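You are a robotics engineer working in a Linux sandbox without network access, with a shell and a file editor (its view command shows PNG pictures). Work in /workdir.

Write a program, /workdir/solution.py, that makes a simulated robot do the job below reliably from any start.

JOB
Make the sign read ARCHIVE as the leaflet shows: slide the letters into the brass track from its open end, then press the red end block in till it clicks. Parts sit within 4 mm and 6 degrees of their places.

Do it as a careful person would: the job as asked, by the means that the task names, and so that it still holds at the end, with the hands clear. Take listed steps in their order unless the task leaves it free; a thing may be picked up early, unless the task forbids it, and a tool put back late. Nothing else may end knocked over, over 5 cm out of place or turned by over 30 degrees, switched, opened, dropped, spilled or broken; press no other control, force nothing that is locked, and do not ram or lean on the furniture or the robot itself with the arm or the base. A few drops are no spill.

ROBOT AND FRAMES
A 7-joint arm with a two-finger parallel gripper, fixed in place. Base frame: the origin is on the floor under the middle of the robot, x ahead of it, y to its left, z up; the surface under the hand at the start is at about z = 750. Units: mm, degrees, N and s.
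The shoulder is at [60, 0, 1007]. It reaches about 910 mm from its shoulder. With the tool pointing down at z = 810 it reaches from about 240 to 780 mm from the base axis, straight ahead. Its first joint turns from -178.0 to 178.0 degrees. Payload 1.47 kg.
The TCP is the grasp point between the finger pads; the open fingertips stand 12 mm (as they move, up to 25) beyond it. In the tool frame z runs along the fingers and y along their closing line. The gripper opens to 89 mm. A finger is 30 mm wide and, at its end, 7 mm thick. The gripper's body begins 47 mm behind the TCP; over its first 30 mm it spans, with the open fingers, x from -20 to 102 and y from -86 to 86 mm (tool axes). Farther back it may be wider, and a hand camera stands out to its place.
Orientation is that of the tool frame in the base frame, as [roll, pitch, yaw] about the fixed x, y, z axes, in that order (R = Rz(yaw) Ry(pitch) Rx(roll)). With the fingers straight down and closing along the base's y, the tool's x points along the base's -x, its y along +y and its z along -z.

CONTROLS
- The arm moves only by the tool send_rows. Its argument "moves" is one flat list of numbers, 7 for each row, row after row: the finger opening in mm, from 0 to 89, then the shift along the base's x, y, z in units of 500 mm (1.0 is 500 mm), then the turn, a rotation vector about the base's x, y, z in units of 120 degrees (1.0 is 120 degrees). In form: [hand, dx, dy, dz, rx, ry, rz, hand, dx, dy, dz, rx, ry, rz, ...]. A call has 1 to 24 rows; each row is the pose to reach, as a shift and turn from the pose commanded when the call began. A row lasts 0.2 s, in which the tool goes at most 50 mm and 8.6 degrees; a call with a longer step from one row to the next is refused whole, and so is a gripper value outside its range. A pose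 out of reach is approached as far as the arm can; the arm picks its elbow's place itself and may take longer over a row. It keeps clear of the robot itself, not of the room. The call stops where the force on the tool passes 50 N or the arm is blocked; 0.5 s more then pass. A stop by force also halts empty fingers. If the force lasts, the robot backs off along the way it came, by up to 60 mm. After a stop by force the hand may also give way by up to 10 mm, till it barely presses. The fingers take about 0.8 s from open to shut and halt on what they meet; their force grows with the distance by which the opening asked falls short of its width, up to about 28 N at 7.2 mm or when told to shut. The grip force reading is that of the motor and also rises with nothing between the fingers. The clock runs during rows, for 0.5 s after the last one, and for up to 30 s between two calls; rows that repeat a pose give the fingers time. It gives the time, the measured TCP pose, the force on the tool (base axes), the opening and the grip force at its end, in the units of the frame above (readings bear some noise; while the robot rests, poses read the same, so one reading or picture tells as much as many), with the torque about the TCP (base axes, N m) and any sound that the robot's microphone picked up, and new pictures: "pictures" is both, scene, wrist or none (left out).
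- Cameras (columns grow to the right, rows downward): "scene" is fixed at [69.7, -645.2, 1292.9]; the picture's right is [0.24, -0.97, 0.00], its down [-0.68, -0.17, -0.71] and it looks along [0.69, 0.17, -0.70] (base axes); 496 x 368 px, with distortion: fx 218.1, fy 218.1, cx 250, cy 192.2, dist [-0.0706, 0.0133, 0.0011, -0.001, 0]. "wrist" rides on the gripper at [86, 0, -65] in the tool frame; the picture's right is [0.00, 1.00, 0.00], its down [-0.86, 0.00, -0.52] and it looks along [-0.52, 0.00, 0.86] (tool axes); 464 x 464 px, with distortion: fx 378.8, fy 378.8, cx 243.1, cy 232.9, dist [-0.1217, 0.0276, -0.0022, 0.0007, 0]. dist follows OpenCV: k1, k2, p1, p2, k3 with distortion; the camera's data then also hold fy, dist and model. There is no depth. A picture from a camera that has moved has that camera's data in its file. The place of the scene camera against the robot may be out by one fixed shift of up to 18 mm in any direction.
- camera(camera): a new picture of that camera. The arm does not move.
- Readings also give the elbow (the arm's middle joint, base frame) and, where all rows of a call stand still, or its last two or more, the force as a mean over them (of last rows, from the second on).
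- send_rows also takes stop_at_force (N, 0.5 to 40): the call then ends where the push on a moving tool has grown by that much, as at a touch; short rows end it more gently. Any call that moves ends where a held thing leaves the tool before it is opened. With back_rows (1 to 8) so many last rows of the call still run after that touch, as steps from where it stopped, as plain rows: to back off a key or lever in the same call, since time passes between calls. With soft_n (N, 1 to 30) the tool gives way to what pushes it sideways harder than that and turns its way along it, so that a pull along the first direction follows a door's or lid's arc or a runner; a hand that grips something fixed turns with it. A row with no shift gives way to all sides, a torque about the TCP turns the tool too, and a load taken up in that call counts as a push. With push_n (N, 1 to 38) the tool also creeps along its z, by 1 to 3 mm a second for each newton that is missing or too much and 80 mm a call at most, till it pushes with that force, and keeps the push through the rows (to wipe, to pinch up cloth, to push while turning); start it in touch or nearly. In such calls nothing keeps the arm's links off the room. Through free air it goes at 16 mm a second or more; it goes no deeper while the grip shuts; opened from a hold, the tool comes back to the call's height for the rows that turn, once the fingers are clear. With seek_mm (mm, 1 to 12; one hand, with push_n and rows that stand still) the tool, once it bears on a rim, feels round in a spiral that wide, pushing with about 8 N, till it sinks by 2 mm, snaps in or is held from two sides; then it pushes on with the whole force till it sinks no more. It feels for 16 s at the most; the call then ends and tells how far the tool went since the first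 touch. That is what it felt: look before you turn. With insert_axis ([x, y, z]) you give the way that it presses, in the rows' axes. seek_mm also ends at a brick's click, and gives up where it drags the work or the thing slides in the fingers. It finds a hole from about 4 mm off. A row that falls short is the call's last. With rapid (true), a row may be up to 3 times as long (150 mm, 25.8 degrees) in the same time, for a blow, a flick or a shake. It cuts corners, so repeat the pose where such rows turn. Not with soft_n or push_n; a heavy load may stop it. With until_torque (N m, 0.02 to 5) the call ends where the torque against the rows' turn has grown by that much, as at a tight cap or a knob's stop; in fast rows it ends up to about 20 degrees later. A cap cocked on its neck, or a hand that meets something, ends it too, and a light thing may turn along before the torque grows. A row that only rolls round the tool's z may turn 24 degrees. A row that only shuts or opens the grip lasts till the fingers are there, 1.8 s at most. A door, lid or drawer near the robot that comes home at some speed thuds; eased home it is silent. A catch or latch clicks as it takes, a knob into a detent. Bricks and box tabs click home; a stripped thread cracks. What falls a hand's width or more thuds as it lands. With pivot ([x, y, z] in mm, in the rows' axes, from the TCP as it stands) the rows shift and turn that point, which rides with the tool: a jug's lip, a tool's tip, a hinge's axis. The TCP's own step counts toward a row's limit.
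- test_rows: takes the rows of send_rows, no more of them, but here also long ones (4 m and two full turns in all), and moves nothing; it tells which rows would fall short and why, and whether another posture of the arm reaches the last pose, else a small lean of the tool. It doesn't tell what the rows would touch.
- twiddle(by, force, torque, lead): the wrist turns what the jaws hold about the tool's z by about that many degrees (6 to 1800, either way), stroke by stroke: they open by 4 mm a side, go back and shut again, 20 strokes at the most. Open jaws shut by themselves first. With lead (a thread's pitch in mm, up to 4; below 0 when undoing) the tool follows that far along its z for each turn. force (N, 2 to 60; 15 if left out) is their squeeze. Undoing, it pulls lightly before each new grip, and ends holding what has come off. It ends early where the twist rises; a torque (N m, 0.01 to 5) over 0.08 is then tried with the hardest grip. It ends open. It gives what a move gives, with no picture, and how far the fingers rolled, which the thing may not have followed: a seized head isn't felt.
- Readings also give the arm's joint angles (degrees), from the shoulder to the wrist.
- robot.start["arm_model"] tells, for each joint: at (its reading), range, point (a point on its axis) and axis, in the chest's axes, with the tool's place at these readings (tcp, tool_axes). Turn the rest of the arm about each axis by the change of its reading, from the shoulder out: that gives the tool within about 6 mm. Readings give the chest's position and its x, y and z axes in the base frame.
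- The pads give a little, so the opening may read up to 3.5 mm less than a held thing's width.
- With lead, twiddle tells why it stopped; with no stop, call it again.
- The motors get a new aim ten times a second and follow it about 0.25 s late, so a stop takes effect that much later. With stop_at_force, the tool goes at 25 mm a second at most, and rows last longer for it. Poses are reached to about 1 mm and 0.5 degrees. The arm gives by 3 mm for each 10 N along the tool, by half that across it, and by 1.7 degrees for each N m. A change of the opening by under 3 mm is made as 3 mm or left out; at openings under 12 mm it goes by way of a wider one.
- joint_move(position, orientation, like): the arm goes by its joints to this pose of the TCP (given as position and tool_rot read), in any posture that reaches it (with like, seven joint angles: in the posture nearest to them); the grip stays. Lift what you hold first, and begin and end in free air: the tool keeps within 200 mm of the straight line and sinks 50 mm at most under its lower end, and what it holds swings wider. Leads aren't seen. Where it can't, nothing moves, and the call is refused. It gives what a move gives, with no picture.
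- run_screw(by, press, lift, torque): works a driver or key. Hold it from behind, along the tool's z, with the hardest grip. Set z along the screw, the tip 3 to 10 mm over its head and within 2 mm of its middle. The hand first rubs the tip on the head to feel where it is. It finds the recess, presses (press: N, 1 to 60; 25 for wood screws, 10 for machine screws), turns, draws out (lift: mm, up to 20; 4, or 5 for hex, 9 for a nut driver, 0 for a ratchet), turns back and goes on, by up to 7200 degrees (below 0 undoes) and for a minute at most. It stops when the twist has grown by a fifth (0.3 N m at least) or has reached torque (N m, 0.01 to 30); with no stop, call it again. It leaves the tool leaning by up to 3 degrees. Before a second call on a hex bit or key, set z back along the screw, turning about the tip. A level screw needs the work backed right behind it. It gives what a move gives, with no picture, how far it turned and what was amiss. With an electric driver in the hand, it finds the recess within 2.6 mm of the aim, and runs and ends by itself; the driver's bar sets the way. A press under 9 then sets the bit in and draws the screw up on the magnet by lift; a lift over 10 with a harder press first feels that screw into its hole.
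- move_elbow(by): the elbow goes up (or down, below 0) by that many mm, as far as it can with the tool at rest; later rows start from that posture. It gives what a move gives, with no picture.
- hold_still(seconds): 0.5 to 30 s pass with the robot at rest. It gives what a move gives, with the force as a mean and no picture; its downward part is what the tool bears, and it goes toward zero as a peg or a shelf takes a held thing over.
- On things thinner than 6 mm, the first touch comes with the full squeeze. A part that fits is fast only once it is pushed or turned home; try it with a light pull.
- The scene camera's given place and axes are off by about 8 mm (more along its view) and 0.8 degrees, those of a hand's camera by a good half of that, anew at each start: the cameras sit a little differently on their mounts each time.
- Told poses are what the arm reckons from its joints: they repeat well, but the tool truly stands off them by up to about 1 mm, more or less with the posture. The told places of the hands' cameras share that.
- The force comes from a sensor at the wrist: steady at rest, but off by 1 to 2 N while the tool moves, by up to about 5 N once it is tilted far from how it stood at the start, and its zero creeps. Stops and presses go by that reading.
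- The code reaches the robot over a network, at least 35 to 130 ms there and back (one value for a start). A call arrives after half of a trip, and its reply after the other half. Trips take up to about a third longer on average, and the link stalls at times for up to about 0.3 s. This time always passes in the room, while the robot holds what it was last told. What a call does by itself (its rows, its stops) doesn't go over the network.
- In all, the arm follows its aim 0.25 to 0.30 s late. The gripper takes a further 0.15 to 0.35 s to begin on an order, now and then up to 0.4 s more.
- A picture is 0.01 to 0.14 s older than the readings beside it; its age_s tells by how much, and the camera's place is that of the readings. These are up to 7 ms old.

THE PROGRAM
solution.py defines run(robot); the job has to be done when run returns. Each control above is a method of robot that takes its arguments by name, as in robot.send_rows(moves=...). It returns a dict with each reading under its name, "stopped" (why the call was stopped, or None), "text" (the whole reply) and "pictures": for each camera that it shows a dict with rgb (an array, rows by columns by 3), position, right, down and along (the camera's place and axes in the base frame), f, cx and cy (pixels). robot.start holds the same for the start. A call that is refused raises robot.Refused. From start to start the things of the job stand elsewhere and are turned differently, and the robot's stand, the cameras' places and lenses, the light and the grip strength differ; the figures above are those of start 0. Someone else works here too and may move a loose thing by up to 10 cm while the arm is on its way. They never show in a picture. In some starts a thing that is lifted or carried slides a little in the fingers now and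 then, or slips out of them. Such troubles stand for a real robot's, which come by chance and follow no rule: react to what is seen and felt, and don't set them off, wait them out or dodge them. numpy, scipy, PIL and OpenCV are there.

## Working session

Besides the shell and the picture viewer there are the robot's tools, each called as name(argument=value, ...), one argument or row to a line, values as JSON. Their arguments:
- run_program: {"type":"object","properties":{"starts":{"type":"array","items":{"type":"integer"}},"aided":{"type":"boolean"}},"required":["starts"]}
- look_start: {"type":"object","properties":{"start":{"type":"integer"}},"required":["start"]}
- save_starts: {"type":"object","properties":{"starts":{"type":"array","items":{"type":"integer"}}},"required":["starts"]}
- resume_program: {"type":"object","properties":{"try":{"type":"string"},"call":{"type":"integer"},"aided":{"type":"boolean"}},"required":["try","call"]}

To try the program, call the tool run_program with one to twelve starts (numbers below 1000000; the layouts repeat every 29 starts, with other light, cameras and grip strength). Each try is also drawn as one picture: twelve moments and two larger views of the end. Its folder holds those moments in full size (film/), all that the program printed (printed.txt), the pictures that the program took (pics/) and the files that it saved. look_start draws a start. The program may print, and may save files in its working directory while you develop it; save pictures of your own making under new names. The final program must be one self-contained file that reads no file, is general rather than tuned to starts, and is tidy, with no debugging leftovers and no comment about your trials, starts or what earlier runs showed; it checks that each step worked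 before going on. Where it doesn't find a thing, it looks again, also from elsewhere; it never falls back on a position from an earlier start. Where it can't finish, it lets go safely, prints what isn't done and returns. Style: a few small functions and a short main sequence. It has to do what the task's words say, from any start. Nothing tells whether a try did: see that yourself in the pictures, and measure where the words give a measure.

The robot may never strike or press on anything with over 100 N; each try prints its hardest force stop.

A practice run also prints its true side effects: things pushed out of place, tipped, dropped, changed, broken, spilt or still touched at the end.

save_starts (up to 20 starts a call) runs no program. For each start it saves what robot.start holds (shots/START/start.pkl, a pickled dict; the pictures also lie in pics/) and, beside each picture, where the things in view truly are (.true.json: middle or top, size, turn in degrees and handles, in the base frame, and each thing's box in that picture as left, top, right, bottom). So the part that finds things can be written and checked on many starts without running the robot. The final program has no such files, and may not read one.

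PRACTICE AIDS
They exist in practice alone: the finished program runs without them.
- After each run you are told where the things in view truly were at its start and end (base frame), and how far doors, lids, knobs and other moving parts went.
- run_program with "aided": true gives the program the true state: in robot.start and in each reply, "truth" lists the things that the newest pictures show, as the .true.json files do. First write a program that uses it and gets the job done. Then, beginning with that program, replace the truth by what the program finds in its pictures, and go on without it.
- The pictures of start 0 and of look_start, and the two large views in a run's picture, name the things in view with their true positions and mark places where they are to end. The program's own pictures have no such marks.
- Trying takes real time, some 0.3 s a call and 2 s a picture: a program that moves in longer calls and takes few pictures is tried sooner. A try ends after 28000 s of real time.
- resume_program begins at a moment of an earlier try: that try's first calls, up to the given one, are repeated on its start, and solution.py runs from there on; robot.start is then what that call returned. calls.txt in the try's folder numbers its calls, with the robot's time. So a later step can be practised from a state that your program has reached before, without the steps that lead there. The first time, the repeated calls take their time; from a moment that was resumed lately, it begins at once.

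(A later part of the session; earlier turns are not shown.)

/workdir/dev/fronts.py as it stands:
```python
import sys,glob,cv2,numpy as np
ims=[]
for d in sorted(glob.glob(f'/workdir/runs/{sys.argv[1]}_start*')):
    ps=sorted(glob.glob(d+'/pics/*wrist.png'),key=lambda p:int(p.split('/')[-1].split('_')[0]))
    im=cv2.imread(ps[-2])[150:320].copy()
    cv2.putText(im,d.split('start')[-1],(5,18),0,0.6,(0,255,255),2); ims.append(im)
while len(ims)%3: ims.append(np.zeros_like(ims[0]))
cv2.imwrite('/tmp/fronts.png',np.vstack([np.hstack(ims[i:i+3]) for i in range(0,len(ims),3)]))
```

View /tmp/fronts.png

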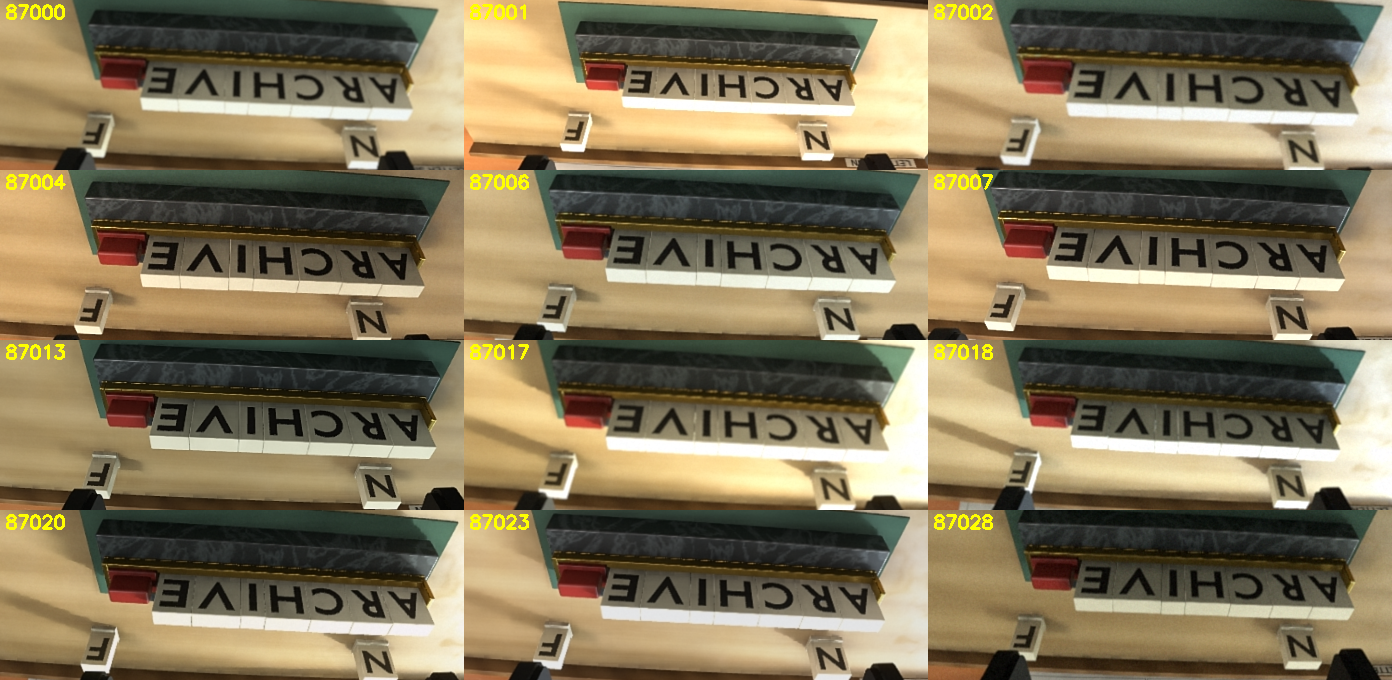

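View /workdir/runs/039_start87023/film.png

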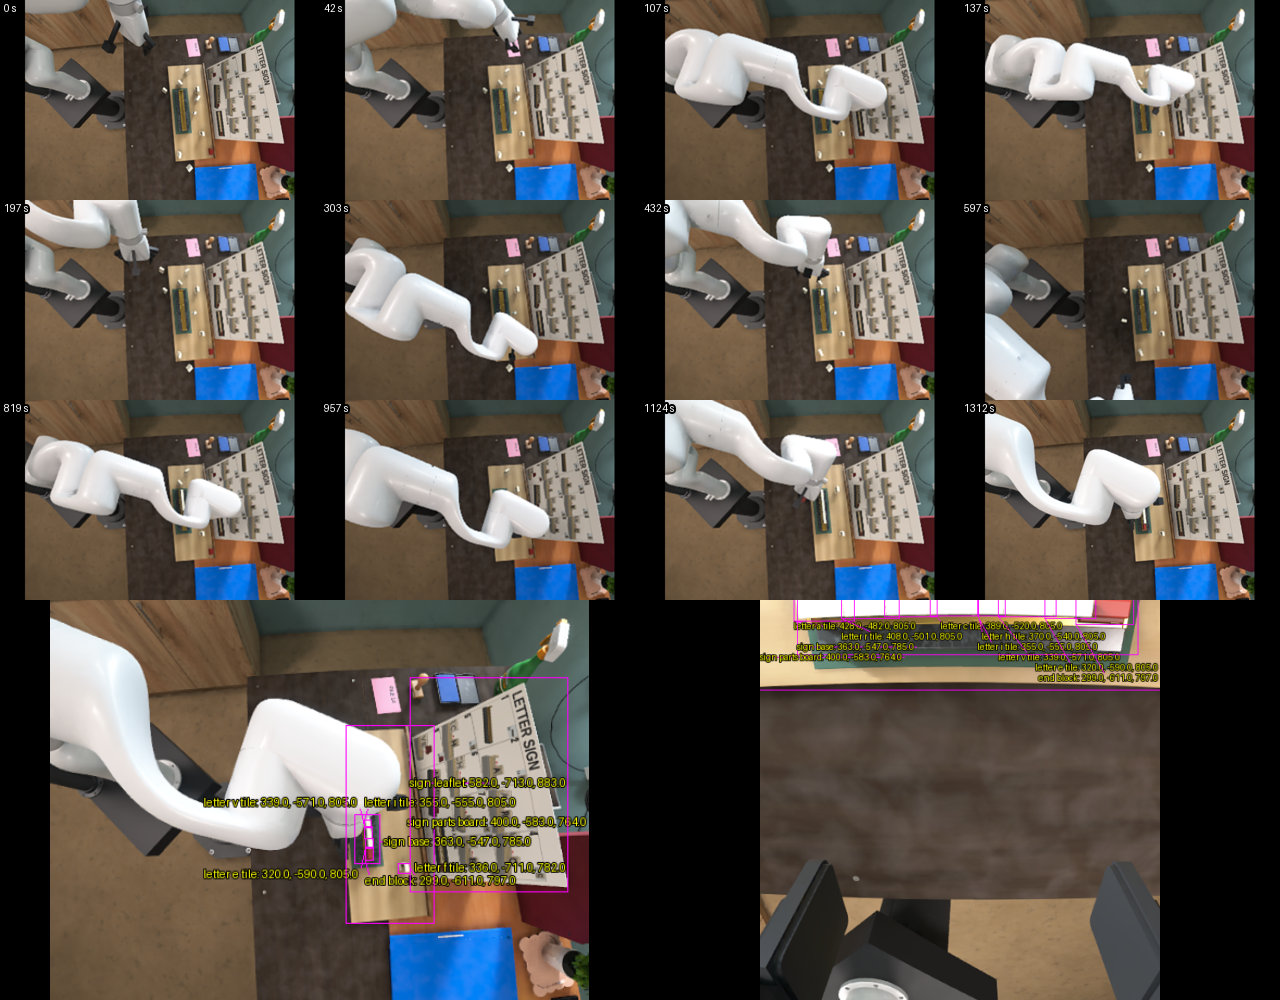

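run_program(
  starts=[87003,87005,87008,87009,87010,87011,87012,87014,87015,87016,87019,87021],
)

```text
start 87003: the program ran to its end; ended at 790 s after 433 calls; force stops 0; side effects: none; picture: runs/040_start87003/film.png
truly, at the start (base frame, mm): letter a tile middle [522.0, -430.0, 782.0], turned -154.0 degrees; letter r tile middle [272.0, -482.0, 782.0], turned -61.0 degrees; letter c tile middle [419.0, -209.0, 770.0], turned 12.0 degrees; letter h tile middle [177.0, -563.0, 770.0], turned -177.0 degrees; letter i tile middle [424.0, -431.0, 782.0], turned 35.0 degrees; letter v tile middle [463.0, -173.0, 770.0], turned -32.0 degrees; letter e tile middle [550.0, -286.0, 782.0], turned -73.0 degrees; end block middle [327.0, -575.0, 770.0], turned 31.0 degrees; letter f tile middle [371.0, -534.0, 782.0], turned -135.0 degrees; sign base middle [398.0, -370.0, 785.0], turned -135.0 degrees; sign parts board middle [435.0, -407.0, 764.0], turned -135.0 degrees
truly, at the end (base frame, mm): letter a tile middle [463.0, -305.0, 805.0], turned -135.0 degrees; letter r tile middle [444.0, -325.0, 805.0], turned -135.0 degrees; letter c tile middle [425.0, -343.0, 805.0], turned -135.0 degrees; letter h tile middle [405.0, -363.0, 805.0], turned -135.0 degrees; letter i tile middle [390.0, -378.0, 805.0], turned -135.0 degrees; letter v tile middle [375.0, -394.0, 805.0], turned -135.0 degrees; letter e tile middle [356.0, -413.0, 805.0], turned -135.0 degrees; end block middle [334.0, -435.0, 797.0], turned -135.0 degrees; sign base middle [398.0, -370.0, 785.0], turned -135.0 degrees; sign parts board middle [435.0, -407.0, 764.0], turned -135.0 degrees; letter n tile middle [545.0, -361.0, 782.0], turned -135.0 degrees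; letter f tile middle [371.0, -534.0, 782.0], turned -135.0 degrees; sign leaflet middle [586.0, -579.0, 883.0], turned -138.0 degrees
truly, parts that move: white-clipped folder cover turns from 0 (shut) to 182 (open) degrees: -0 at the start, -0 to -0 on the way, -0 at the end; manila folder cover turns from 0 (shut) to 182 (open) degrees: -0 at the start, -0 to -0 on the way, -0 at the end; navy folder cover turns from 0 (shut) to 182 (open) degrees: -0 at the start, -0 to -0 on the way, -0 at the end
The sign reads ARCHIVE and the end block is home.

start 87005: the program ran to its end; ended at 838 s after 435 calls; force stops 0; side effects: none; picture: runs/040_start87005/film.png
truly, at the start (base frame, mm): letter a tile middle [446.0, -544.0, 782.0], turned -14.0 degrees; letter r tile middle [231.0, -660.0, 782.0], turned 125.0 degrees; letter c tile middle [320.0, -386.0, 770.0], turned 90.0 degrees; letter h tile middle [207.0, -593.0, 782.0], turned -115.0 degrees; letter i tile middle [400.0, -525.0, 782.0], turned -66.0 degrees; letter v tile middle [360.0, -346.0, 770.0], turned 70.0 degrees; letter e tile middle [641.0, -385.0, 782.0], turned 93.0 degrees; end block middle [266.0, -735.0, 770.0], turned 38.0 degrees
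truly, at the end (base frame, mm): letter a tile middle [428.0, -411.0, 805.0], turned -135.0 degrees; letter r tile middle [409.0, -431.0, 805.0], turned -135.0 degrees; letter c tile middle [390.0, -450.0, 805.0], turned -135.0 degrees; letter h tile middle [370.0, -469.0, 805.0], turned -135.0 degrees; letter i tile middle [355.0, -484.0, 805.0], turned -135.0 degrees; letter v tile middle [339.0, -500.0, 805.0], turned -135.0 degrees; letter e tile middle [320.0, -519.0, 805.0], turned -135.0 degrees; end block middle [299.0, -541.0, 797.0], turned 45.0 degrees; sign base middle [363.0, -476.0, 785.0], turned -135.0 degrees; sign parts board middle [400.0, -513.0, 764.0], turned -135.0 degrees; letter n tile middle [509.0, -467.0, 782.0], turned -135.0 degrees; letter f tile middle [336.0, -640.0, 782.0], turned -135.0 degrees; sign leaflet middle [592.0, -650.0, 883.0], turned -135.0 degrees
truly, parts that move: white-clipped folder cover turns from 0 (shut) to 182 (open) degrees: -0 at the start, -0 to -0 on the way, -0 at the end; manila folder cover turns from 0 (shut) to 182 (open) degrees: -0 at the start, -0 to -0 on the way, -0 at the end; navy folder cover turns from 0 (shut) to 182 (open) degrees: -0 at the start, -0 to -0 on the way, -0 at the end
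The sign reads ARCHIVE and the end block is home.

start 87008: the program ran to its end; ended at 1074 s after 612 calls; force stops 0; side effects: none; picture: runs/040_start87008/film.png
truly, at the start (base frame, mm): letter a tile middle [475.0, -461.0, 782.0], turned 143.0 degrees; letter r tile middle [231.0, -698.0, 758.0], turned 127.0 degrees; letter c tile middle [425.0, -289.0, 770.0], turned 168.0 degrees; letter h tile middle [233.0, -531.0, 782.0], turned -75.0 degrees; letter i tile middle [428.0, -548.0, 782.0], turned -135.0 degrees; letter v tile middle [530.0, -259.0, 782.0], turned 156.0 degrees; letter e tile middle [572.0, -292.0, 782.0], turned -103.0 degrees; end block middle [389.0, -643.0, 771.0], turned 74.0 degrees; sign base middle [398.0, -440.0, 785.0], turned -135.0 degrees; letter n tile middle [545.0, -431.0, 782.0], turned -135.0 degrees; sign parts board middle [435.0, -477.0, 764.0], turned -135.0 degrees; letter f tile middle [371.0, -605.0, 782.0], turned -135.0 degrees
truly, at the end (base frame, mm): letter a tile middle [463.0, -376.0, 805.0], turned -135.0 degrees; letter r tile middle [444.0, -396.0, 805.0], turned -135.0 degrees; letter c tile middle [425.0, -414.0, 805.0], turned -135.0 degrees; letter h tile middle [406.0, -434.0, 805.0], turned -135.0 degrees; letter i tile middle [391.0, -449.0, 805.0], turned -135.0 degrees; letter v tile middle [375.0, -465.0, 805.0], turned -135.0 degrees; letter e tile middle [356.0, -484.0, 805.0], turned -135.0 degrees; end block middle [334.0, -505.0, 797.0], turned 45.0 degrees; sign base middle [398.0, -441.0, 785.0], turned -135.0 degrees; sign parts board middle [435.0, -477.0, 764.0], turned -135.0 degrees; letter n tile middle [545.0, -431.0, 782.0], turned -135.0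 degrees; letter f tile middle [371.0, -605.0, 782.0], turned -135.0 degrees; sign leaflet middle [607.0, -623.0, 883.0], turned -134.0 degrees
truly, parts that move: white-clipped folder cover turns from 0 (shut) to 182 (open) degrees: -0 at the start, -0 to -0 on the way, -0 at the end; manila folder cover turns from 0 (shut) to 182 (open) degrees: -0 at the start, -0 to -0 on the way, -0 at the end; navy folder cover turns from 0 (shut) to 182 (open) degrees: -0 at the start, -0 to -0 on the way, -0 at the end
R: the held thing left the tool; looking again
The sign reads ARCHIVE and the end block is home.

start 87009: the program ran to its end; ended at 1293 s after 721 calls; force stops 0; side effects: none; picture: runs/040_start87009/film.png
truly, at the start (base frame, mm): letter a tile middle [499.0, -516.0, 782.0], turned 6.0 degrees; letter r tile middle [291.0, -600.0, 782.0], turned -65.0 degrees; letter c tile middle [359.0, -397.0, 758.0], turned 34.0 degrees; letter h tile middle [255.0, -631.0, 782.0], turned 6.0 degrees; letter i tile middle [447.0, -541.0, 783.0], turned -28.0 degrees; letter v tile middle [505.0, -267.0, 770.0], turned -4.0 degrees; letter e tile middle [692.0, -266.0, 770.0], turned 129.0 degrees; end block middle [339.0, -673.0, 770.0], turned 34.0 degrees; sign base middle [433.0, -476.0, 785.0], turned -135.0 degrees; letter n tile middle [580.0, -467.0, 782.0], turned -135.0 degrees; sign parts board middle [470.0, -513.0, 764.0], turned -135.0 degrees
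truly, at the end (base frame, mm): letter a tile middle [498.0, -411.0, 805.0], turned -135.0 degrees; letter r tile middle [479.0, -431.0, 805.0], turned -135.0 degrees; letter c tile middle [461.0, -450.0, 805.0], turned -135.0 degrees; letter h tile middle [441.0, -469.0, 805.0], turned -135.0 degrees; letter i tile middle [426.0, -484.0, 805.0], turned -135.0 degrees; letter v tile middle [410.0, -500.0, 805.0], turned -135.0 degrees; letter e tile middle [391.0, -519.0, 805.0], turned -135.0 degrees; end block middle [370.0, -541.0, 797.0], turned -135.0 degrees; sign base middle [434.0, -476.0, 785.0], turned -135.0 degrees; sign parts board middle [470.0, -513.0, 764.0], turned -135.0 degrees; letter n tile middle [580.0, -467.0, 782.0], turned -135.0 degrees; letter f tile middle [407.0, -640.0, 782.0], turned -135.0 degrees; sign leaflet middle [627.0, -687.0, 883.0], turned -136.0 degrees
truly, parts that move: white-clipped folder cover turns from 0 (shut) to 182 (open) degrees: -0 at the start, -0 to -0 on the way, -0 at the end; manila folder cover turns from 0 (shut) to 182 (open) degrees: -0 at the start, -0 to -0 on the way, -0 at the end; navy folder cover turns from 0 (shut) to 182 (open) degrees: -0 at the start, -0 to -0 on the way, -0 at the end
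C: the held thing left the tool; looking again
end block: the held thing left the tool; looking again
end block: the part is not where it was; looking again
The sign reads ARCHIVE and the end block is home.

start 87010: the program ran to its end; ended at 996 s after 575 calls; force stops 0; side effects: none; picture: runs/040_start87010/film.png
truly, at the start (base frame, mm): letter a tile middle [472.0, -411.0, 782.0], turned 139.0 degrees; letter r tile middle [183.0, -590.0, 770.0], turned 55.0 degrees; letter c tile middle [424.0, -196.0, 758.0], turned -133.0 degrees; letter h tile middle [202.0, -499.0, 782.0], turned -128.0 degrees; letter i tile middle [428.0, -477.0, 782.0], turned -135.0 degrees; letter v tile middle [318.0, -312.0, 770.0], turned -50.0 degrees; letter e tile middle [593.0, -336.0, 782.0], turned 145.0 degrees; end block middle [288.0, -557.0, 770.0], turned -133.0 degrees; sign base middle [398.0, -370.0, 785.0], turned -135.0 degrees; letter n tile middle [545.0, -361.0, 782.0], turned -135.0 degrees; sign parts board middle [435.0, -407.0, 764.0], turned -135.0 degrees; letter f tile middle [371.0, -534.0, 782.0], turned -135.0 degrees; sign leaflet middle [590.0, -587.0, 883.0], turned -136.0 degrees
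truly, at the end (base frame, mm): letter a tile middle [463.0, -305.0, 805.0], turned -135.0 degrees; letter r tile middle [444.0, -325.0, 805.0], turned -135.0 degrees; letter c tile middle [425.0, -344.0, 805.0], turned -135.0 degrees; letter h tile middle [406.0, -363.0, 805.0], turned -135.0 degrees; letter i tile middle [390.0, -378.0, 805.0], turned -135.0 degrees; letter v tile middle [375.0, -394.0, 805.0], turned -135.0 degrees; letter e tile middle [356.0, -414.0, 805.0], turned -135.0 degrees; end block middle [334.0, -435.0, 797.0], turned -135.0 degrees; sign base middle [399.0, -370.0, 785.0], turned -135.0 degrees; sign parts board middle [435.0, -407.0, 764.0], turned -135.0 degrees; letter n tile middle [545.0, -361.0, 782.0], turned -135.0 degrees; letter f tile middle [371.0, -534.0, 782.0], turned -135.0 degrees; sign leaflet middle [590.0, -587.0, 883.0], turned -136.0 degrees
truly, parts that move: white-clipped folder cover turns from 0 (shut) to 182 (open) degrees: -0 at the start, -0 to -0 on the way, -0 at the end; manila folder cover turns from 0 (shut) to 182 (open) degrees: -0 at the start, -0 to -0 on the way, -0 at the end; navy folder cover turns from 0 (shut) to 182 (open) degrees: -0 at the start, -0 to -0 on the way, -0 at the end
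R: the held thing left the tool; looking again
The sign reads ARCHIVE and the end block is home.

start 87011: the program ran to its end; ended at 799 s after 445 calls; force stops 0; side effects: none; picture: runs/040_start87011/film.png
truly, at the start (base frame, mm): letter a tile middle [496.0, -532.0, 782.0], turned -172.0 degrees; letter r tile middle [262.0, -642.0, 782.0], turned 169.0 degrees; letter c tile middle [326.0, -445.0, 770.0], turned -69.0 degrees; letter h tile middle [174.0, -744.0, 770.0], turned 118.0 degrees; letter i tile middle [426.0, -606.0, 782.0], turned -29.0 degrees; letter v tile middle [484.0, -290.0, 765.0], turned 128.0 degrees; letter e tile middle [614.0, -364.0, 782.0], turned -124.0 degrees; end block middle [336.0, -752.0, 770.0], turned -102.0 degrees; sign base middle [398.0, -511.0, 785.0], turned -135.0 degrees; letter f tile middle [371.0, -675.0, 782.0], turned -135.0 degrees
truly, at the end (base frame, mm): letter a tile middle [463.0, -447.0, 805.0], turned -135.0 degrees; letter r tile middle [444.0, -466.0, 805.0], turned -135.0 degrees; letter c tile middle [425.0, -485.0, 805.0], turned -135.0 degrees; letter h tile middle [406.0, -505.0, 805.0], turned -135.0 degrees; letter i tile middle [390.0, -520.0, 805.0], turned -135.0 degrees; letter v tile middle [375.0, -536.0, 805.0], turned -135.0 degrees; letter e tile middle [355.0, -555.0, 805.0], turned -135.0 degrees; end block middle [334.0, -576.0, 797.0], turned 45.0 degrees; sign base middle [398.0, -512.0, 785.0], turned -135.0 degrees; sign parts board middle [435.0, -548.0, 764.0], turned -135.0 degrees; letter n tile middle [544.0, -502.0, 782.0], turned -135.0 degrees; letter f tile middle [371.0, -675.0, 782.0], turned -135.0 degrees; stationery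 drawer middle [328.0, -328.0, 637.0], slid to 0.0 (shut 0.0, open 270.0); sign leaflet middle [618.0, -700.0, 883.0], turned -134.0 degrees
truly, parts that move: stationery drawer slides from 0 (shut) to 270 (open) mm: 0 at the start, 0 to 0 on the way, 0 at the end; white-clipped folder cover turns from 0 (shut) to 182 (open) degrees: -0 at the start, -0 to -0 on the way, -0 at the end; manila folder cover turns from 0 (shut) to 182 (open) degrees: -0 at the start, -0 to -0 on the way, -0 at the end; navy folder cover turns from 0 (shut) to 182 (open) degrees: -0 at the start, -0 to -0 on the way, -0 at the end
The sign reads ARCHIVE and the end block is home.

start 87012: the program ran to its end; ended at 1018 s after 561 calls; force stops 0; side effects: none; picture: runs/040_start87012/film.png
truly, at the start (base frame, mm): letter a tile middle [429.0, -493.0, 782.0], turned -168.0 degrees; letter r tile middle [231.0, -596.0, 782.0], turned -49.0 degrees; letter c tile middle [417.0, -250.0, 770.0], turned 71.0 degrees; letter h tile middle [111.0, -664.0, 770.0], turned -86.0 degrees; letter i tile middle [357.0, -532.0, 782.0], turned 32.0 degrees; letter v tile middle [266.0, -356.0, 758.0], turned -162.0 degrees; letter e tile middle [556.0, -266.0, 770.0], turned -43.0 degrees; end block middle [221.0, -698.0, 770.0], turned 125.0 degrees; sign base middle [327.0, -440.0, 785.0], turned -135.0 degrees; sign parts board middle [364.0, -477.0, 764.0], turned -135.0 degrees; letter n tile middle [474.0, -431.0, 782.0], turned -135.0 degrees; letter f tile middle [301.0, -605.0, 782.0], turned -135.0 degrees; sign leaflet middle [556.0, -613.0, 883.0], turned -135.0 degrees
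truly, at the end (base frame, mm): letter a tile middle [392.0, -376.0, 805.0], turned -135.0 degrees; letter r tile middle [373.0, -395.0, 805.0], turned -135.0 degrees; letter c tile middle [354.0, -414.0, 805.0], turned -135.0 degrees; letter h tile middle [335.0, -433.0, 805.0], turned -135.0 degrees; letter i tile middle [319.0, -448.0, 805.0], turned -135.0 degrees; letter v tile middle [304.0, -465.0, 805.0], turned -135.0 degrees; letter e tile middle [285.0, -484.0, 805.0], turned -135.0 degrees; end block middle [264.0, -505.0, 797.0], turned -135.0 degrees; sign base middle [328.0, -441.0, 785.0], turned -135.0 degrees; sign parts board middle [364.0, -477.0, 764.0], turned -135.0 degrees; letter n tile middle [474.0, -431.0, 782.0], turned -135.0 degrees; letter f tile middle [301.0, -605.0, 782.0], turned -135.0 degrees; sign leaflet middle [556.0, -613.0, 883.0], turned -135.0 degrees
truly, parts that move: white-clipped folder cover turns from 0 (shut) to 182 (open) degrees: -0 at the start, -0 to -0 on the way, -0 at the end; manila folder cover turns from 0 (shut) to 182 (open) degrees: -0 at the start, -0 to -0 on the way, -0 at the end; navy folder cover turns from 0 (shut) to 182 (open) degrees: -0 at the start, -0 to -0 on the way, -0 at the end
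V: the part is not where it was; looking again
The sign reads ARCHIVE and the end block is home.

start 87014: the program ran to its end; ended at 733 s after 393 calls; force stops 0; side effects: none; picture: runs/040_start87014/film.png
truly, at the start (base frame, mm): letter a tile middle [414.0, -554.0, 782.0], turned 45.0 degrees; letter r tile middle [107.0, -634.0, 770.0], turned -67.0 degrees; letter c tile middle [201.0, -462.0, 770.0], turned -135.0 degrees; letter h tile middle [185.0, -528.0, 782.0], turned 21.0 degrees; letter i tile middle [367.0, -481.0, 782.0], turned 69.0 degrees; letter v tile middle [330.0, -313.0, 770.0], turned -115.0 degrees; letter e tile middle [555.0, -261.0, 770.0], turned 152.0 degrees; end block middle [182.0, -728.0, 762.0], turned 90.0 degrees; sign base middle [327.0, -441.0, 785.0], turned -135.0 degrees; letter n tile middle [474.0, -431.0, 782.0], turned -135.0 degrees; sign parts board middle [364.0, -477.0, 764.0], turned -135.0 degrees; letter f tile middle [301.0, -605.0, 782.0], turned -135.0 degrees; sign leaflet middle [520.0, -633.0, 883.0], turned -135.0 degrees
truly, at the end (base frame, mm): letter a tile middle [393.0, -376.0, 805.0], turned -135.0 degrees; letter r tile middle [373.0, -395.0, 805.0], turned -135.0 degrees; letter c tile middle [354.0, -414.0, 805.0], turned -135.0 degrees; letter h tile middle [335.0, -433.0, 805.0], turned -135.0 degrees; letter i tile middle [320.0, -449.0, 805.0], turned -135.0 degrees; letter v tile middle [304.0, -465.0, 805.0], turned -135.0 degrees; letter e tile middle [285.0, -484.0, 805.0], turned -135.0 degrees; end block middle [264.0, -505.0, 797.0], turned 45.0 degrees; sign base middle [328.0, -441.0, 785.0], turned -135.0 degrees; sign parts board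 middle [364.0, -477.0, 764.0], turned -135.0 degrees; letter n tile middle [474.0, -431.0, 782.0], turned -135.0 degrees; letter f tile middle [301.0, -605.0, 782.0], turned -135.0 degrees; sign leaflet middle [520.0, -633.0, 883.0], turned -135.0 degrees
truly, parts that move: white-clipped folder cover turns from 0 (shut) to 182 (open) degrees: -0 at the start, -0 to -0 on the way, -0 at the end; manila folder cover turns from 0 (shut) to 182 (open) degrees: -0 at the start, -0 to -0 on the way, -0 at the end; navy folder cover turns from 0 (shut) to 182 (open) degrees: -0 at the start, -0 to -0 on the way, -0 at the end
The sign reads ARCHIVE and the end block is home.

start 87015: the program ran to its end; ended at 882 s after 494 calls; force stops 0; side effects: none; picture: runs/040_start87015/film.png
truly, at the start (base frame, mm): letter a tile middle [527.0, -409.0, 782.0], turned 34.0 degrees; letter r tile middle [313.0, -525.0, 782.0], turned 24.0 degrees; letter c tile middle [525.0, -131.0, 770.0], turned 117.0 degrees; letter h tile middle [156.0, -560.0, 770.0], turned -95.0 degrees; letter i tile middle [428.0, -477.0, 782.0], turned -135.0 degrees; letter v tile middle [482.0, -151.0, 765.0], turned 135.0 degrees; letter e tile middle [518.0, -284.0, 782.0], turned -162.0 degrees; end block middle [323.0, -628.0, 770.0], turned -56.0 degrees; index card middle [764.0, -170.0, 751.0], turned -132.0 degrees; letter n tile middle [545.0, -361.0, 782.0], turned -135.0 degrees
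truly, at the end (base frame, mm): letter a tile middle [463.0, -305.0, 805.0], turned -135.0 degrees; letter r tile middle [444.0, -325.0, 805.0], turned -135.0 degrees; letter c tile middle [425.0, -343.0, 805.0], turned -135.0 degrees; letter h tile middle [406.0, -363.0, 805.0], turned -135.0 degrees; letter i tile middle [391.0, -378.0, 805.0], turned -135.0 degrees; letter v tile middle [375.0, -394.0, 805.0], turned -135.0 degrees; letter e tile middle [355.0, -413.0, 805.0], turned -135.0 degrees; end block middle [334.0, -434.0, 797.0], turned -135.0 degrees; sign base middle [398.0, -370.0, 785.0], turned -135.0 degrees; sign parts board middle [435.0, -407.0, 764.0], turned -135.0 degrees; letter n tile middle [545.0, -361.0, 782.0], turned -135.0 degrees; letter f tile middle [371.0, -534.0, 782.0], turned -135.0 degrees; sign leaflet middle [591.0, -568.0, 883.0], turned -135.0 degrees
truly, parts that move: white-clipped folder cover turns from 0 (shut) to 182 (open) degrees: -0 at the start, -0 to -0 on the way, -0 at the end; manila folder cover turns from 0 (shut) to 182 (open) degrees: -0 at the start, -0 to -0 on the way, -0 at the end; navy folder cover turns from 0 (shut) to 182 (open) degrees: -0 at the start, -0 to -0 on the way, -0 at the end
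The sign reads ARCHIVE and the end block is home.

start 87016: the program ran to its end; ended at 829 s after 443 calls; force stops 0; side effects: none; picture: runs/040_start87016/film.png
truly, at the start (base frame, mm): letter a tile middle [489.0, -461.0, 782.0], turned -55.0 degrees; letter r tile middle [146.0, -624.0, 770.0], turned -179.0 degrees; letter c tile middle [456.0, -251.0, 782.0], turned 105.0 degrees; letter h tile middle [245.0, -597.0, 782.0], turned -15.0 degrees; letter i tile middle [423.0, -427.0, 782.0], turned 79.0 degrees; letter v tile middle [489.0, -165.0, 770.0], turned 39.0 degrees; letter e tile middle [605.0, -346.0, 782.0], turned -111.0 degrees; end block middle [282.0, -562.0, 770.0], turned -43.0 degrees; sign base middle [363.0, -405.0, 785.0], turned -135.0 degrees; letter f tile middle [336.0, -569.0, 782.0], turned -135.0 degrees; sign parts board middle [400.0, -442.0, 764.0], turned -135.0 degrees
truly, at the end (base frame, mm): letter a tile middle [428.0, -340.0, 805.0], turned -135.0 degrees; letter r tile middle [408.0, -360.0, 805.0], turned -135.0 degrees; letter c tile middle [390.0, -379.0, 805.0], turned -135.0 degrees; letter h tile middle [370.0, -398.0, 805.0], turned -135.0 degrees; letter i tile middle [355.0, -413.0, 805.0], turned -135.0 degrees; letter v tile middle [339.0, -429.0, 805.0], turned -135.0 degrees; letter e tile middle [320.0, -449.0, 805.0], turned -135.0 degrees; end block middle [299.0, -470.0, 797.0], turned -135.0 degrees; sign base middle [363.0, -405.0, 785.0], turned -135.0 degrees; sign parts board middle [400.0, -442.0, 764.0], turned -135.0 degrees; letter n tile middle [509.0, -396.0, 782.0], turned -135.0 degrees; letter f tile middle [336.0, -569.0, 782.0], turned -135.0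 degrees; sign leaflet middle [558.0, -617.0, 883.0], turned -137.0 degrees
truly, parts that move: white-clipped folder cover turns from 0 (shut) to 182 (open) degrees: -0 at the start, -0 to -0 on the way, -0 at the end; manila folder cover turns from 0 (shut) to 182 (open) degrees: -0 at the start, -0 to -0 on the way, -0 at the end; navy folder cover turns from 0 (shut) to 182 (open) degrees: -0 at the start, -0 to -0 on the way, -0 at the end
end block: the part is not where it was; looking again
The sign reads ARCHIVE and the end block is home.

start 87019: the program ran to its end; ended at 836 s after 464 calls; force stops 0; side effects: none; picture: runs/040_start87019/film.png
truly, at the start (base frame, mm): letter a tile middle [504.0, -474.0, 782.0], turned -179.0 degrees; letter r tile middle [206.0, -564.0, 782.0], turned -161.0 degrees; letter c tile middle [550.0, -260.0, 782.0], turned -149.0 degrees; letter h tile middle [266.0, -546.0, 782.0], turned 55.0 degrees; letter i tile middle [422.0, -514.0, 782.0], turned -3.0 degrees; letter v tile middle [349.0, -375.0, 770.0], turned -104.0 degrees; letter e tile middle [612.0, -423.0, 782.0], turned -95.0 degrees; end block middle [320.0, -597.0, 770.0], turned 139.0 degrees; sign base middle [398.0, -440.0, 785.0], turned -135.0 degrees; sign parts board middle [435.0, -477.0, 764.0], turned -135.0 degrees; letter f tile middle [371.0, -605.0, 782.0], turned -135.0 degrees; letter n tile middle [545.0, -431.0, 782.0], turned -135.0 degrees
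truly, at the end (base frame, mm): letter a tile middle [463.0, -376.0, 805.0], turned -135.0 degrees; letter r tile middle [443.0, -395.0, 805.0], turned -135.0 degrees; letter c tile middle [425.0, -414.0, 805.0], turned -135.0 degrees; letter h tile middle [405.0, -434.0, 805.0], turned -135.0 degrees; letter i tile middle [391.0, -449.0, 805.0], turned -135.0 degrees; letter v tile middle [375.0, -465.0, 805.0], turned -135.0 degrees; letter e tile middle [355.0, -484.0, 805.0], turned -135.0 degrees; end block middle [334.0, -506.0, 797.0], turned 45.0 degrees; sign base middle [398.0, -441.0, 785.0], turned -135.0 degrees; sign parts board middle [435.0, -477.0, 764.0], turned -135.0 degrees; letter n tile middle [545.0, -431.0, 782.0], turned -135.0 degrees; letter f tile middle [371.0, -605.0, 782.0], turned -135.0 degrees; sign leaflet middle [597.0, -646.0, 883.0], turned -136.0 degrees
truly, parts that move: white-clipped folder cover turns from 0 (shut) to 182 (open) degrees: -0 at the start, -0 to -0 on the way, -0 at the end; manila folder cover turns from 0 (shut) to 182 (open) degrees: -0 at the start, -0 to -0 on the way, -0 at the end; navy folder cover turns from 0 (shut) to 182 (open) degrees: -0 at the start, -0 to -0 on the way, -0 at the end
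The sign reads ARCHIVE and the end block is home.

start 87021: the program ran to its end; ended at 870 s after 473 calls; force stops 0; side effects: none; picture: runs/040_start87021/film.png
truly, at the start (base frame, mm): letter a tile middle [440.0, -544.0, 782.0], turned -33.0 degrees; letter r tile middle [234.0, -619.0, 782.0], turned 75.0 degrees; letter c tile middle [423.0, -295.0, 770.0], turned -172.0 degrees; letter h tile middle [139.0, -634.0, 782.0], turned -71.0 degrees; letter i tile middle [374.0, -547.0, 782.0], turned 114.0 degrees; letter v tile middle [330.0, -402.0, 770.0], turned 72.0 degrees; letter e tile middle [506.0, -390.0, 782.0], turned -154.0 degrees; end block middle [295.0, -667.0, 770.0], turned 74.0 degrees; sign base middle [363.0, -476.0, 785.0], turned -135.0 degrees; sign parts board middle [400.0, -513.0, 764.0], turned -135.0 degrees; letter n tile middle [509.0, -467.0, 782.0], turned -135.0 degrees; stationery drawer middle [292.0, -292.0, 637.0], slid to 0.0 (shut 0.0, open 270.0)
truly, at the end (base frame, mm): letter a tile middle [428.0, -411.0, 805.0], turned -135.0 degrees; letter r tile middle [408.0, -431.0, 805.0], turned -135.0 degrees; letter c tile middle [390.0, -449.0, 805.0], turned -135.0 degrees; letter h tile middle [370.0, -469.0, 805.0], turned -135.0 degrees; letter i tile middle [355.0, -484.0, 805.0], turned -135.0 degrees; letter v tile middle [339.0, -501.0, 805.0], turned -135.0 degrees; letter e tile middle [320.0, -520.0, 805.0], turned -135.0 degrees; end block middle [299.0, -541.0, 797.0], turned 45.0 degrees; sign base middle [363.0, -476.0, 785.0], turned -135.0 degrees; sign parts board middle [400.0, -513.0, 764.0], turned -135.0 degrees; letter n tile middle [509.0, -467.0, 782.0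], turned -135.0 degrees; letter f tile middle [336.0, -640.0, 782.0], turned -135.0 degrees; stationery drawer middle [292.0, -292.0, 637.0], slid to 0.0 (shut 0.0, open 270.0); sign leaflet middle [546.0, -701.0, 883.0], turned -135.0 degrees
truly, parts that move: stationery drawer slides from 0 (shut) to 270 (open) mm: 0 at the start, 0 to 0 on the way, 0 at the end; white-clipped folder cover turns from 0 (shut) to 182 (open) degrees: -0 at the start, -0 to -0 on the way, -0 at the end; manila folder cover turns from 0 (shut) to 182 (open) degrees: -0 at the start, -0 to -0 on the way, -0 at the end; navy folder cover turns from 0 (shut) to 182 (open) degrees: -0 at the start, -0 to -0 on the way, -0 at the end
The sign reads ARCHIVE and the end block is home.
```

```bash
cd /workdir && python3 dev/fronts.py 040
```

```text
(no output)
```

View /tmp/fronts.png

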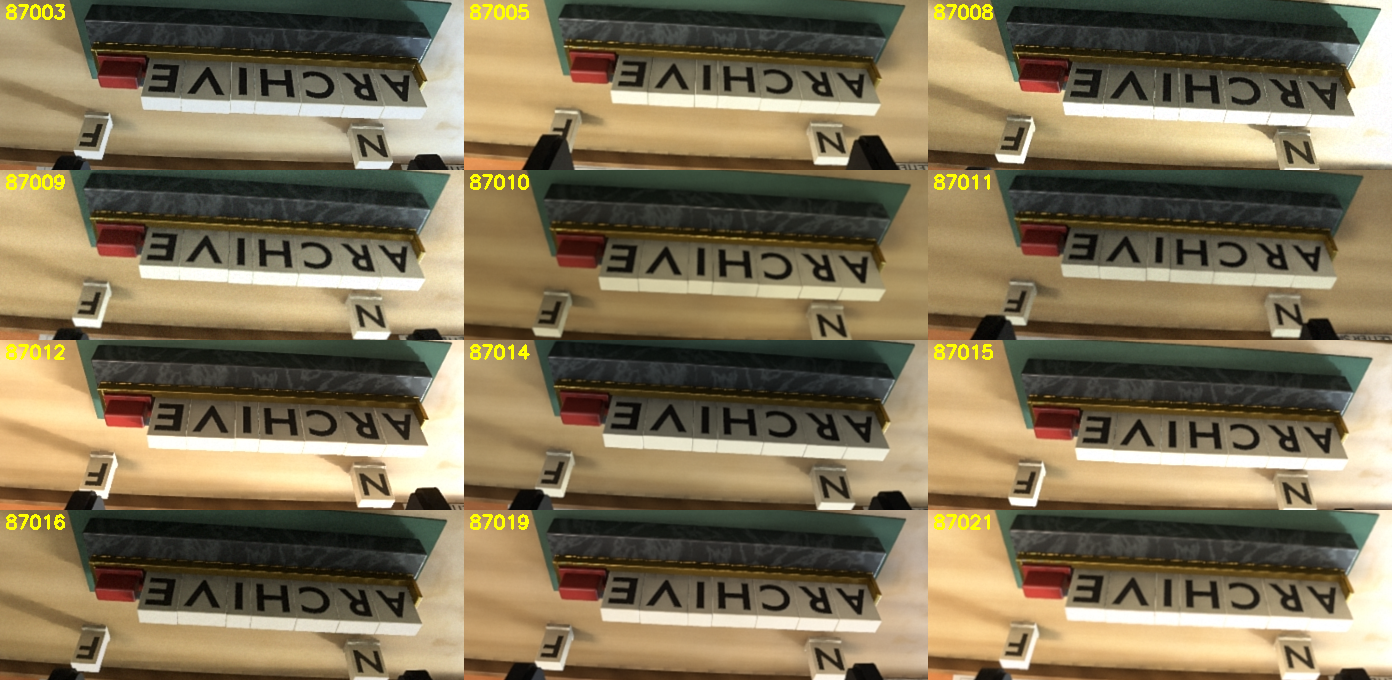

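run_program(
  starts=[87022,87024,87025,87026,87027],
)

```text
start 87022: the program ran to its end; ended at 1045 s after 568 calls; force stops 0; side effects: none; picture: runs/041_start87022/film.png
truly, at the start (base frame, mm): letter a tile middle [418.0, -610.0, 782.0], turned -134.0 degrees; letter r tile middle [153.0, -711.0, 782.0], turned -59.0 degrees; letter c tile middle [341.0, -350.0, 763.0], turned 147.0 degrees; letter h tile middle [54.0, -772.0, 764.0], turned -125.0 degrees; letter i tile middle [336.0, -586.0, 782.0], turned 163.0 degrees; letter v tile middle [462.0, -377.0, 782.0], turned -135.0 degrees; letter e tile middle [303.0, -656.0, 782.0], turned -97.0 degrees; sign base middle [292.0, -547.0, 785.0], turned -135.0 degrees; sign parts board middle [329.0, -583.0, 764.0], turned -135.0 degrees; letter n tile middle [439.0, -537.0, 782.0], turned -135.0 degrees; letter f tile middle [265.0, -711.0, 782.0], turned -135.0 degrees
truly, at the end (base frame, mm): letter a tile middle [357.0, -482.0, 805.0], turned -135.0 degrees; letter r tile middle [337.0, -501.0, 805.0], turned -135.0 degrees; letter c tile middle [319.0, -520.0, 805.0], turned -135.0 degrees; letter h tile middle [300.0, -540.0, 805.0], turned -135.0 degrees; letter i tile middle [285.0, -555.0, 805.0], turned -135.0 degrees; letter v tile middle [269.0, -571.0, 805.0], turned -135.0 degrees; letter e tile middle [250.0, -590.0, 805.0], turned -135.0 degrees; end block middle [228.0, -611.0, 797.0], turned 45.0 degrees; sign base middle [292.0, -547.0, 785.0], turned -135.0 degrees; sign parts board middle [329.0, -583.0, 764.0], turned -135.0 degrees; letter n tile middle [439.0, -537.0, 782.0], turned -135.0 degrees; letter f tile middle [265.0, -711.0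, 782.0], turned -135.0 degrees; stationery drawer middle [222.0, -363.0, 637.0], slid to 0.0 (shut 0.0, open 270.0); sign leaflet middle [475.0, -769.0, 883.0], turned -133.0 degrees
truly, parts that move: stationery drawer slides from 0 (shut) to 270 (open) mm: 0 at the start, 0 to 0 on the way, 0 at the end; white-clipped folder cover turns from 0 (shut) to 182 (open) degrees: -0 at the start, -0 to -0 on the way, -0 at the end; manila folder cover turns from 0 (shut) to 182 (open) degrees: -0 at the start, -0 to -0 on the way, -0 at the end; navy folder cover turns from 0 (shut) to 182 (open) degrees: -0 at the start, -0 to -0 on the way, -0 at the end; cleaning drawer slides from 0 (shut) to 270 (open) mm: 0 at the start, 0 to 0 on the way, 0 at the end
The sign reads ARCHIVE and the end block is home.

start 87024: the program ran to its end; ended at 1843 s after 1056 calls; force stops 0; side effects: none; picture: runs/041_start87024/film.png
truly, at the start (base frame, mm): letter a tile middle [460.0, -568.0, 782.0], turned -99.0 degrees; letter r tile middle [112.0, -731.0, 770.0], turned 6.0 degrees; letter c tile middle [364.0, -333.0, 763.0], turned -52.0 degrees; letter h tile middle [185.0, -712.0, 782.0], turned -1.0 degrees; letter i tile middle [357.0, -619.0, 782.0], turned -135.0 degrees; letter v tile middle [435.0, -264.0, 758.0], turned -169.0 degrees; letter e tile middle [601.0, -331.0, 758.0], turned -32.0 degrees; end block middle [335.0, -640.0, 770.0], turned -44.0 degrees; sign base middle [327.0, -511.0, 785.0], turned -135.0 degrees
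truly, at the end (base frame, mm): letter a tile middle [392.0, -446.0, 805.0], turned -135.0 degrees; letter r tile middle [373.0, -466.0, 805.0], turned -135.0 degrees; letter c tile middle [354.0, -485.0, 805.0], turned -135.0 degrees; letter h tile middle [335.0, -505.0, 805.0], turned -135.0 degrees; letter i tile middle [320.0, -520.0, 805.0], turned -135.0 degrees; letter v tile middle [304.0, -536.0, 805.0], turned -135.0 degrees; letter e tile middle [285.0, -555.0, 805.0], turned -135.0 degrees; end block middle [264.0, -576.0, 797.0], turned 45.0 degrees; sign base middle [328.0, -511.0, 785.0], turned -135.0 degrees; sign parts board middle [364.0, -548.0, 764.0], turned -135.0 degrees; letter n tile middle [474.0, -502.0, 782.0], turned -135.0 degrees; letter f tile middle [301.0, -675.0, 782.0], turned -135.0 degrees; stationery drawer middle [257.0, -328.0, 637.0], slid to 0.0 (shut 0.0, open 270.0); sign leaflet middle [559.0, -676.0, 883.0], turned -135.0 degrees
truly, parts that move: stationery drawer slides from 0 (shut) to 270 (open) mm: 0 at the start, 0 to 0 on the way, 0 at the end; white-clipped folder cover turns from 0 (shut) to 182 (open) degrees: -0 at the start, -0 to -0 on the way, -0 at the end; manila folder cover turns from 0 (shut) to 182 (open) degrees: -0 at the start, -0 to -0 on the way, -0 at the end; navy folder cover turns from 0 (shut) to 182 (open) degrees: -0 at the start, -0 to -0 on the way, -0 at the end; archive carton back top flap turns from 90 (shut) to 0 (open) degrees: 0 at the start, 0 to 0 on the way, 0 at the end
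R: the part is not in the fingers; looking again
C: the part is not where it was; looking again
C: the held thing left the tool; looking again
V: the held thing left the tool; looking again
V: the part is not in the fingers; looking again
V: the held thing left the tool; looking again
The sign reads ARCHIVE and the end block is home.

start 87025: the program ran to its end; ended at 1012 s after 565 calls; force stops 0; side effects: none; picture: runs/041_start87025/film.png
truly, at the start (base frame, mm): letter a tile middle [571.0, -517.0, 782.0], turned 102.0 degrees; letter r tile middle [244.0, -533.0, 763.0], turned -60.0 degrees; letter c tile middle [418.0, -380.0, 770.0], turned -10.0 degrees; letter h tile middle [240.0, -697.0, 770.0], turned -149.0 degrees; letter i tile middle [499.0, -548.0, 782.0], turned -135.0 degrees; letter v tile middle [593.0, -237.0, 782.0], turned 90.0 degrees; letter e tile middle [622.0, -319.0, 782.0], turned 10.0 degrees; end block middle [349.0, -634.0, 770.0], turned -129.0 degrees; sign base middle [469.0, -441.0, 785.0], turned -135.0 degrees; sign parts board middle [506.0, -477.0, 764.0], turned -135.0 degrees
truly, at the end (base frame, mm): letter a tile middle [533.0, -376.0, 805.0], turned -135.0 degrees; letter r tile middle [515.0, -396.0, 805.0], turned -135.0 degrees; letter c tile middle [496.0, -414.0, 805.0], turned -135.0 degrees; letter h tile middle [476.0, -434.0, 805.0], turned -135.0 degrees; letter i tile middle [461.0, -449.0, 805.0], turned -135.0 degrees; letter v tile middle [445.0, -465.0, 805.0], turned -135.0 degrees; letter e tile middle [427.0, -484.0, 805.0], turned -135.0 degrees; end block middle [405.0, -506.0, 797.0], turned 45.0 degrees; sign base middle [469.0, -441.0, 785.0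], turned -135.0 degrees; sign parts board middle [506.0, -477.0, 764.0], turned -135.0 degrees; letter n tile middle [615.0, -431.0, 782.0], turned -135.0 degrees; letter f tile middle [442.0, -605.0, 782.0], turned -135.0 degrees; sign leaflet middle [669.0, -640.0, 883.0], turned -134.0 degrees
truly, parts that move: white-clipped folder cover turns from 0 (shut) to 182 (open) degrees: -0 at the start, -0 to -0 on the way, -0 at the end; manila folder cover turns from 0 (shut) to 182 (open) degrees: -0 at the start, -0 to -0 on the way, -0 at the end; navy folder cover turns from 0 (shut) to 182 (open) degrees: -0 at the start, -0 to -0 on the way, -0 at the end
R: the part is not where it was; looking again
The sign reads ARCHIVE and the end block is home.

start 87026: the program ran to its end; ended at 989 s after 539 calls; force stops 0; side effects: none; picture: runs/041_start87026/film.png
truly, at the start (base frame, mm): letter a tile middle [470.0, -484.0, 782.0], turned -111.0 degrees; letter r tile middle [72.0, -633.0, 763.0], turned 33.0 degrees; letter c tile middle [332.0, -300.0, 758.0], turned 64.0 degrees; letter h tile middle [225.0, -574.0, 782.0], turned -76.0 degrees; letter i tile middle [376.0, -530.0, 782.0], turned 136.0 degrees; letter v tile middle [446.0, -321.0, 782.0], turned 46.0 degrees; letter e tile middle [576.0, -372.0, 782.0], turned 153.0 degrees; end block middle [129.0, -717.0, 759.0], turned -63.0 degrees; letter f tile middle [301.0, -605.0, 782.0], turned -135.0 degrees; sign base middle [327.0, -440.0, 785.0], turned -135.0 degrees; sign parts board middle [364.0, -477.0, 764.0], turned -135.0 degrees
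truly, at the end (base frame, mm): letter a tile middle [393.0, -376.0, 805.0], turned -135.0 degrees; letter r tile middle [373.0, -396.0, 805.0], turned -135.0 degrees; letter c tile middle [354.0, -414.0, 805.0], turned -135.0 degrees; letter h tile middle [335.0, -434.0, 805.0], turned -135.0 degrees; letter i tile middle [320.0, -449.0, 805.0], turned -135.0 degrees; letter v tile middle [304.0, -465.0, 805.0], turned -135.0 degrees; letter e tile middle [285.0, -484.0, 805.0], turned -135.0 degrees; end block middle [264.0, -506.0, 797.0], turned 45.0 degrees; sign base middle [328.0, -441.0, 785.0], turned -135.0 degrees; sign parts board middle [364.0, -477.0, 764.0], turned -135.0 degrees; letter n tile middle [474.0, -431.0, 782.0], turned -135.0 degrees; letter f tile middle [301.0, -605.0, 782.0], turned -135.0 degrees; sign leaflet middle [540.0, -626.0, 883.0], turned -133.0 degrees
truly, parts that move: white-clipped folder cover turns from 0 (shut) to 182 (open) degrees: -0 at the start, -0 to -0 on the way, -0 at the end; manila folder cover turns from 0 (shut) to 182 (open) degrees: -0 at the start, -0 to -0 on the way, -0 at the end; navy folder cover turns from 0 (shut) to 182 (open) degrees: -0 at the start, -0 to -0 on the way, -0 at the end
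The sign reads ARCHIVE and the end block is home.

start 87027: the program ran to its end; ended at 1000 s after 544 calls; force stops 0; side effects: none; picture: runs/041_start87027/film.png
truly, at the start (base frame, mm): letter a tile middle [537.0, -464.0, 782.0], turned -64.0 degrees; letter r tile middle [207.0, -634.0, 770.0], turned -116.0 degrees; letter c tile middle [430.0, -328.0, 758.0], turned -112.0 degrees; letter h tile middle [282.0, -561.0, 782.0], turned 58.0 degrees; letter i tile middle [498.0, -498.0, 782.0], turned 135.0 degrees; letter v tile middle [569.0, -221.0, 770.0], turned 122.0 degrees; letter e tile middle [704.0, -300.0, 782.0], turned -125.0 degrees; end block middle [409.0, -683.0, 770.0], turned 7.0 degrees
truly, at the end (base frame, mm): letter a tile middle [534.0, -376.0, 805.0], turned -135.0 degrees; letter r tile middle [514.0, -395.0, 805.0], turned -135.0 degrees; letter c tile middle [496.0, -414.0, 805.0], turned -135.0 degrees; letter h tile middle [477.0, -434.0, 805.0], turned -135.0 degrees; letter i tile middle [462.0, -449.0, 805.0], turned -135.0 degrees; letter v tile middle [446.0, -465.0, 805.0], turned -135.0 degrees; letter e tile middle [426.0, -484.0, 805.0], turned -135.0 degrees; end block middle [405.0, -506.0, 797.0], turned -135.0 degrees; sign base middle [469.0, -441.0, 785.0], turned -135.0 degrees; sign parts board middle [506.0, -477.0, 764.0], turned -135.0 degrees; letter n tile middle [615.0, -431.0, 782.0], turned -135.0 degrees; letter f tile middle [442.0, -605.0, 782.0], turned -135.0 degrees; sign leaflet middle [674.0, -634.0, 883.0], turned -137.0 degrees
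truly, parts that move: white-clipped folder cover turns from 0 (shut) to 182 (open) degrees: -0 at the start, -0 to -0 on the way, -0 at the end; manila folder cover turns from 0 (shut) to 182 (open) degrees: -0 at the start, -0 to -0 on the way, -0 at the end; navy folder cover turns from 0 (shut) to 182 (open) degrees: -0 at the start, -0 to -0 on the way, -0 at the end
end block: the held thing left the tool; looking again
The sign reads ARCHIVE and the end block is home.
```

```bash
cd /workdir && python3 dev/fronts.py 041
cmp solution.py runs/041_start87027/solution.py && cmp solution.py runs/039_start87000/solution.py && echo "same file"
echo "slip-outs:"; grep -cE "left the tool|not in the fingers" runs/0{39,40,41}_*/printed.txt | grep -v ':0'
echo "not where it was:"; grep -c "not where it was" runs/0{39,40,41}_*/printed.txt | grep -v ':0'
cat runs/0{39,40,41}_*/printed.txt | sed 's/^[^:]*: //' | sort | uniq -c
grep -nE "open\(|pickle|imwrite|DBG|truth" solution.py
```

```text
same file
slip-outs:
runs/039_start87006/printed.txt:2
runs/039_start87018/printed.txt:1
runs/039_start87023/printed.txt:2
runs/040_start87008/printed.txt:1
runs/040_start87009/printed.txt:2
runs/040_start87010/printed.txt:1
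runs/041_start87024/printed.txt:5
runs/041_start87027/printed.txt:1
not where it was:
runs/039_start87002/printed.txt:1
runs/039_start87004/printed.txt:1
runs/039_start87020/printed.txt:1
runs/039_start87023/printed.txt:1
runs/040_start87009/printed.txt:1
runs/040_start87012/printed.txt:1
runs/040_start87016/printed.txt:1
runs/041_start87024/printed.txt:1
runs/041_start87025/printed.txt:1
     29 The sign reads ARCHIVE and the end block is home.
     10 the held thing left the tool; looking again
      1 the part had to be dragged into the open; looking again
      1 the part is not in sight; looking again
      5 the part is not in the fingers; looking again
      9 the part is not where it was; looking again
```

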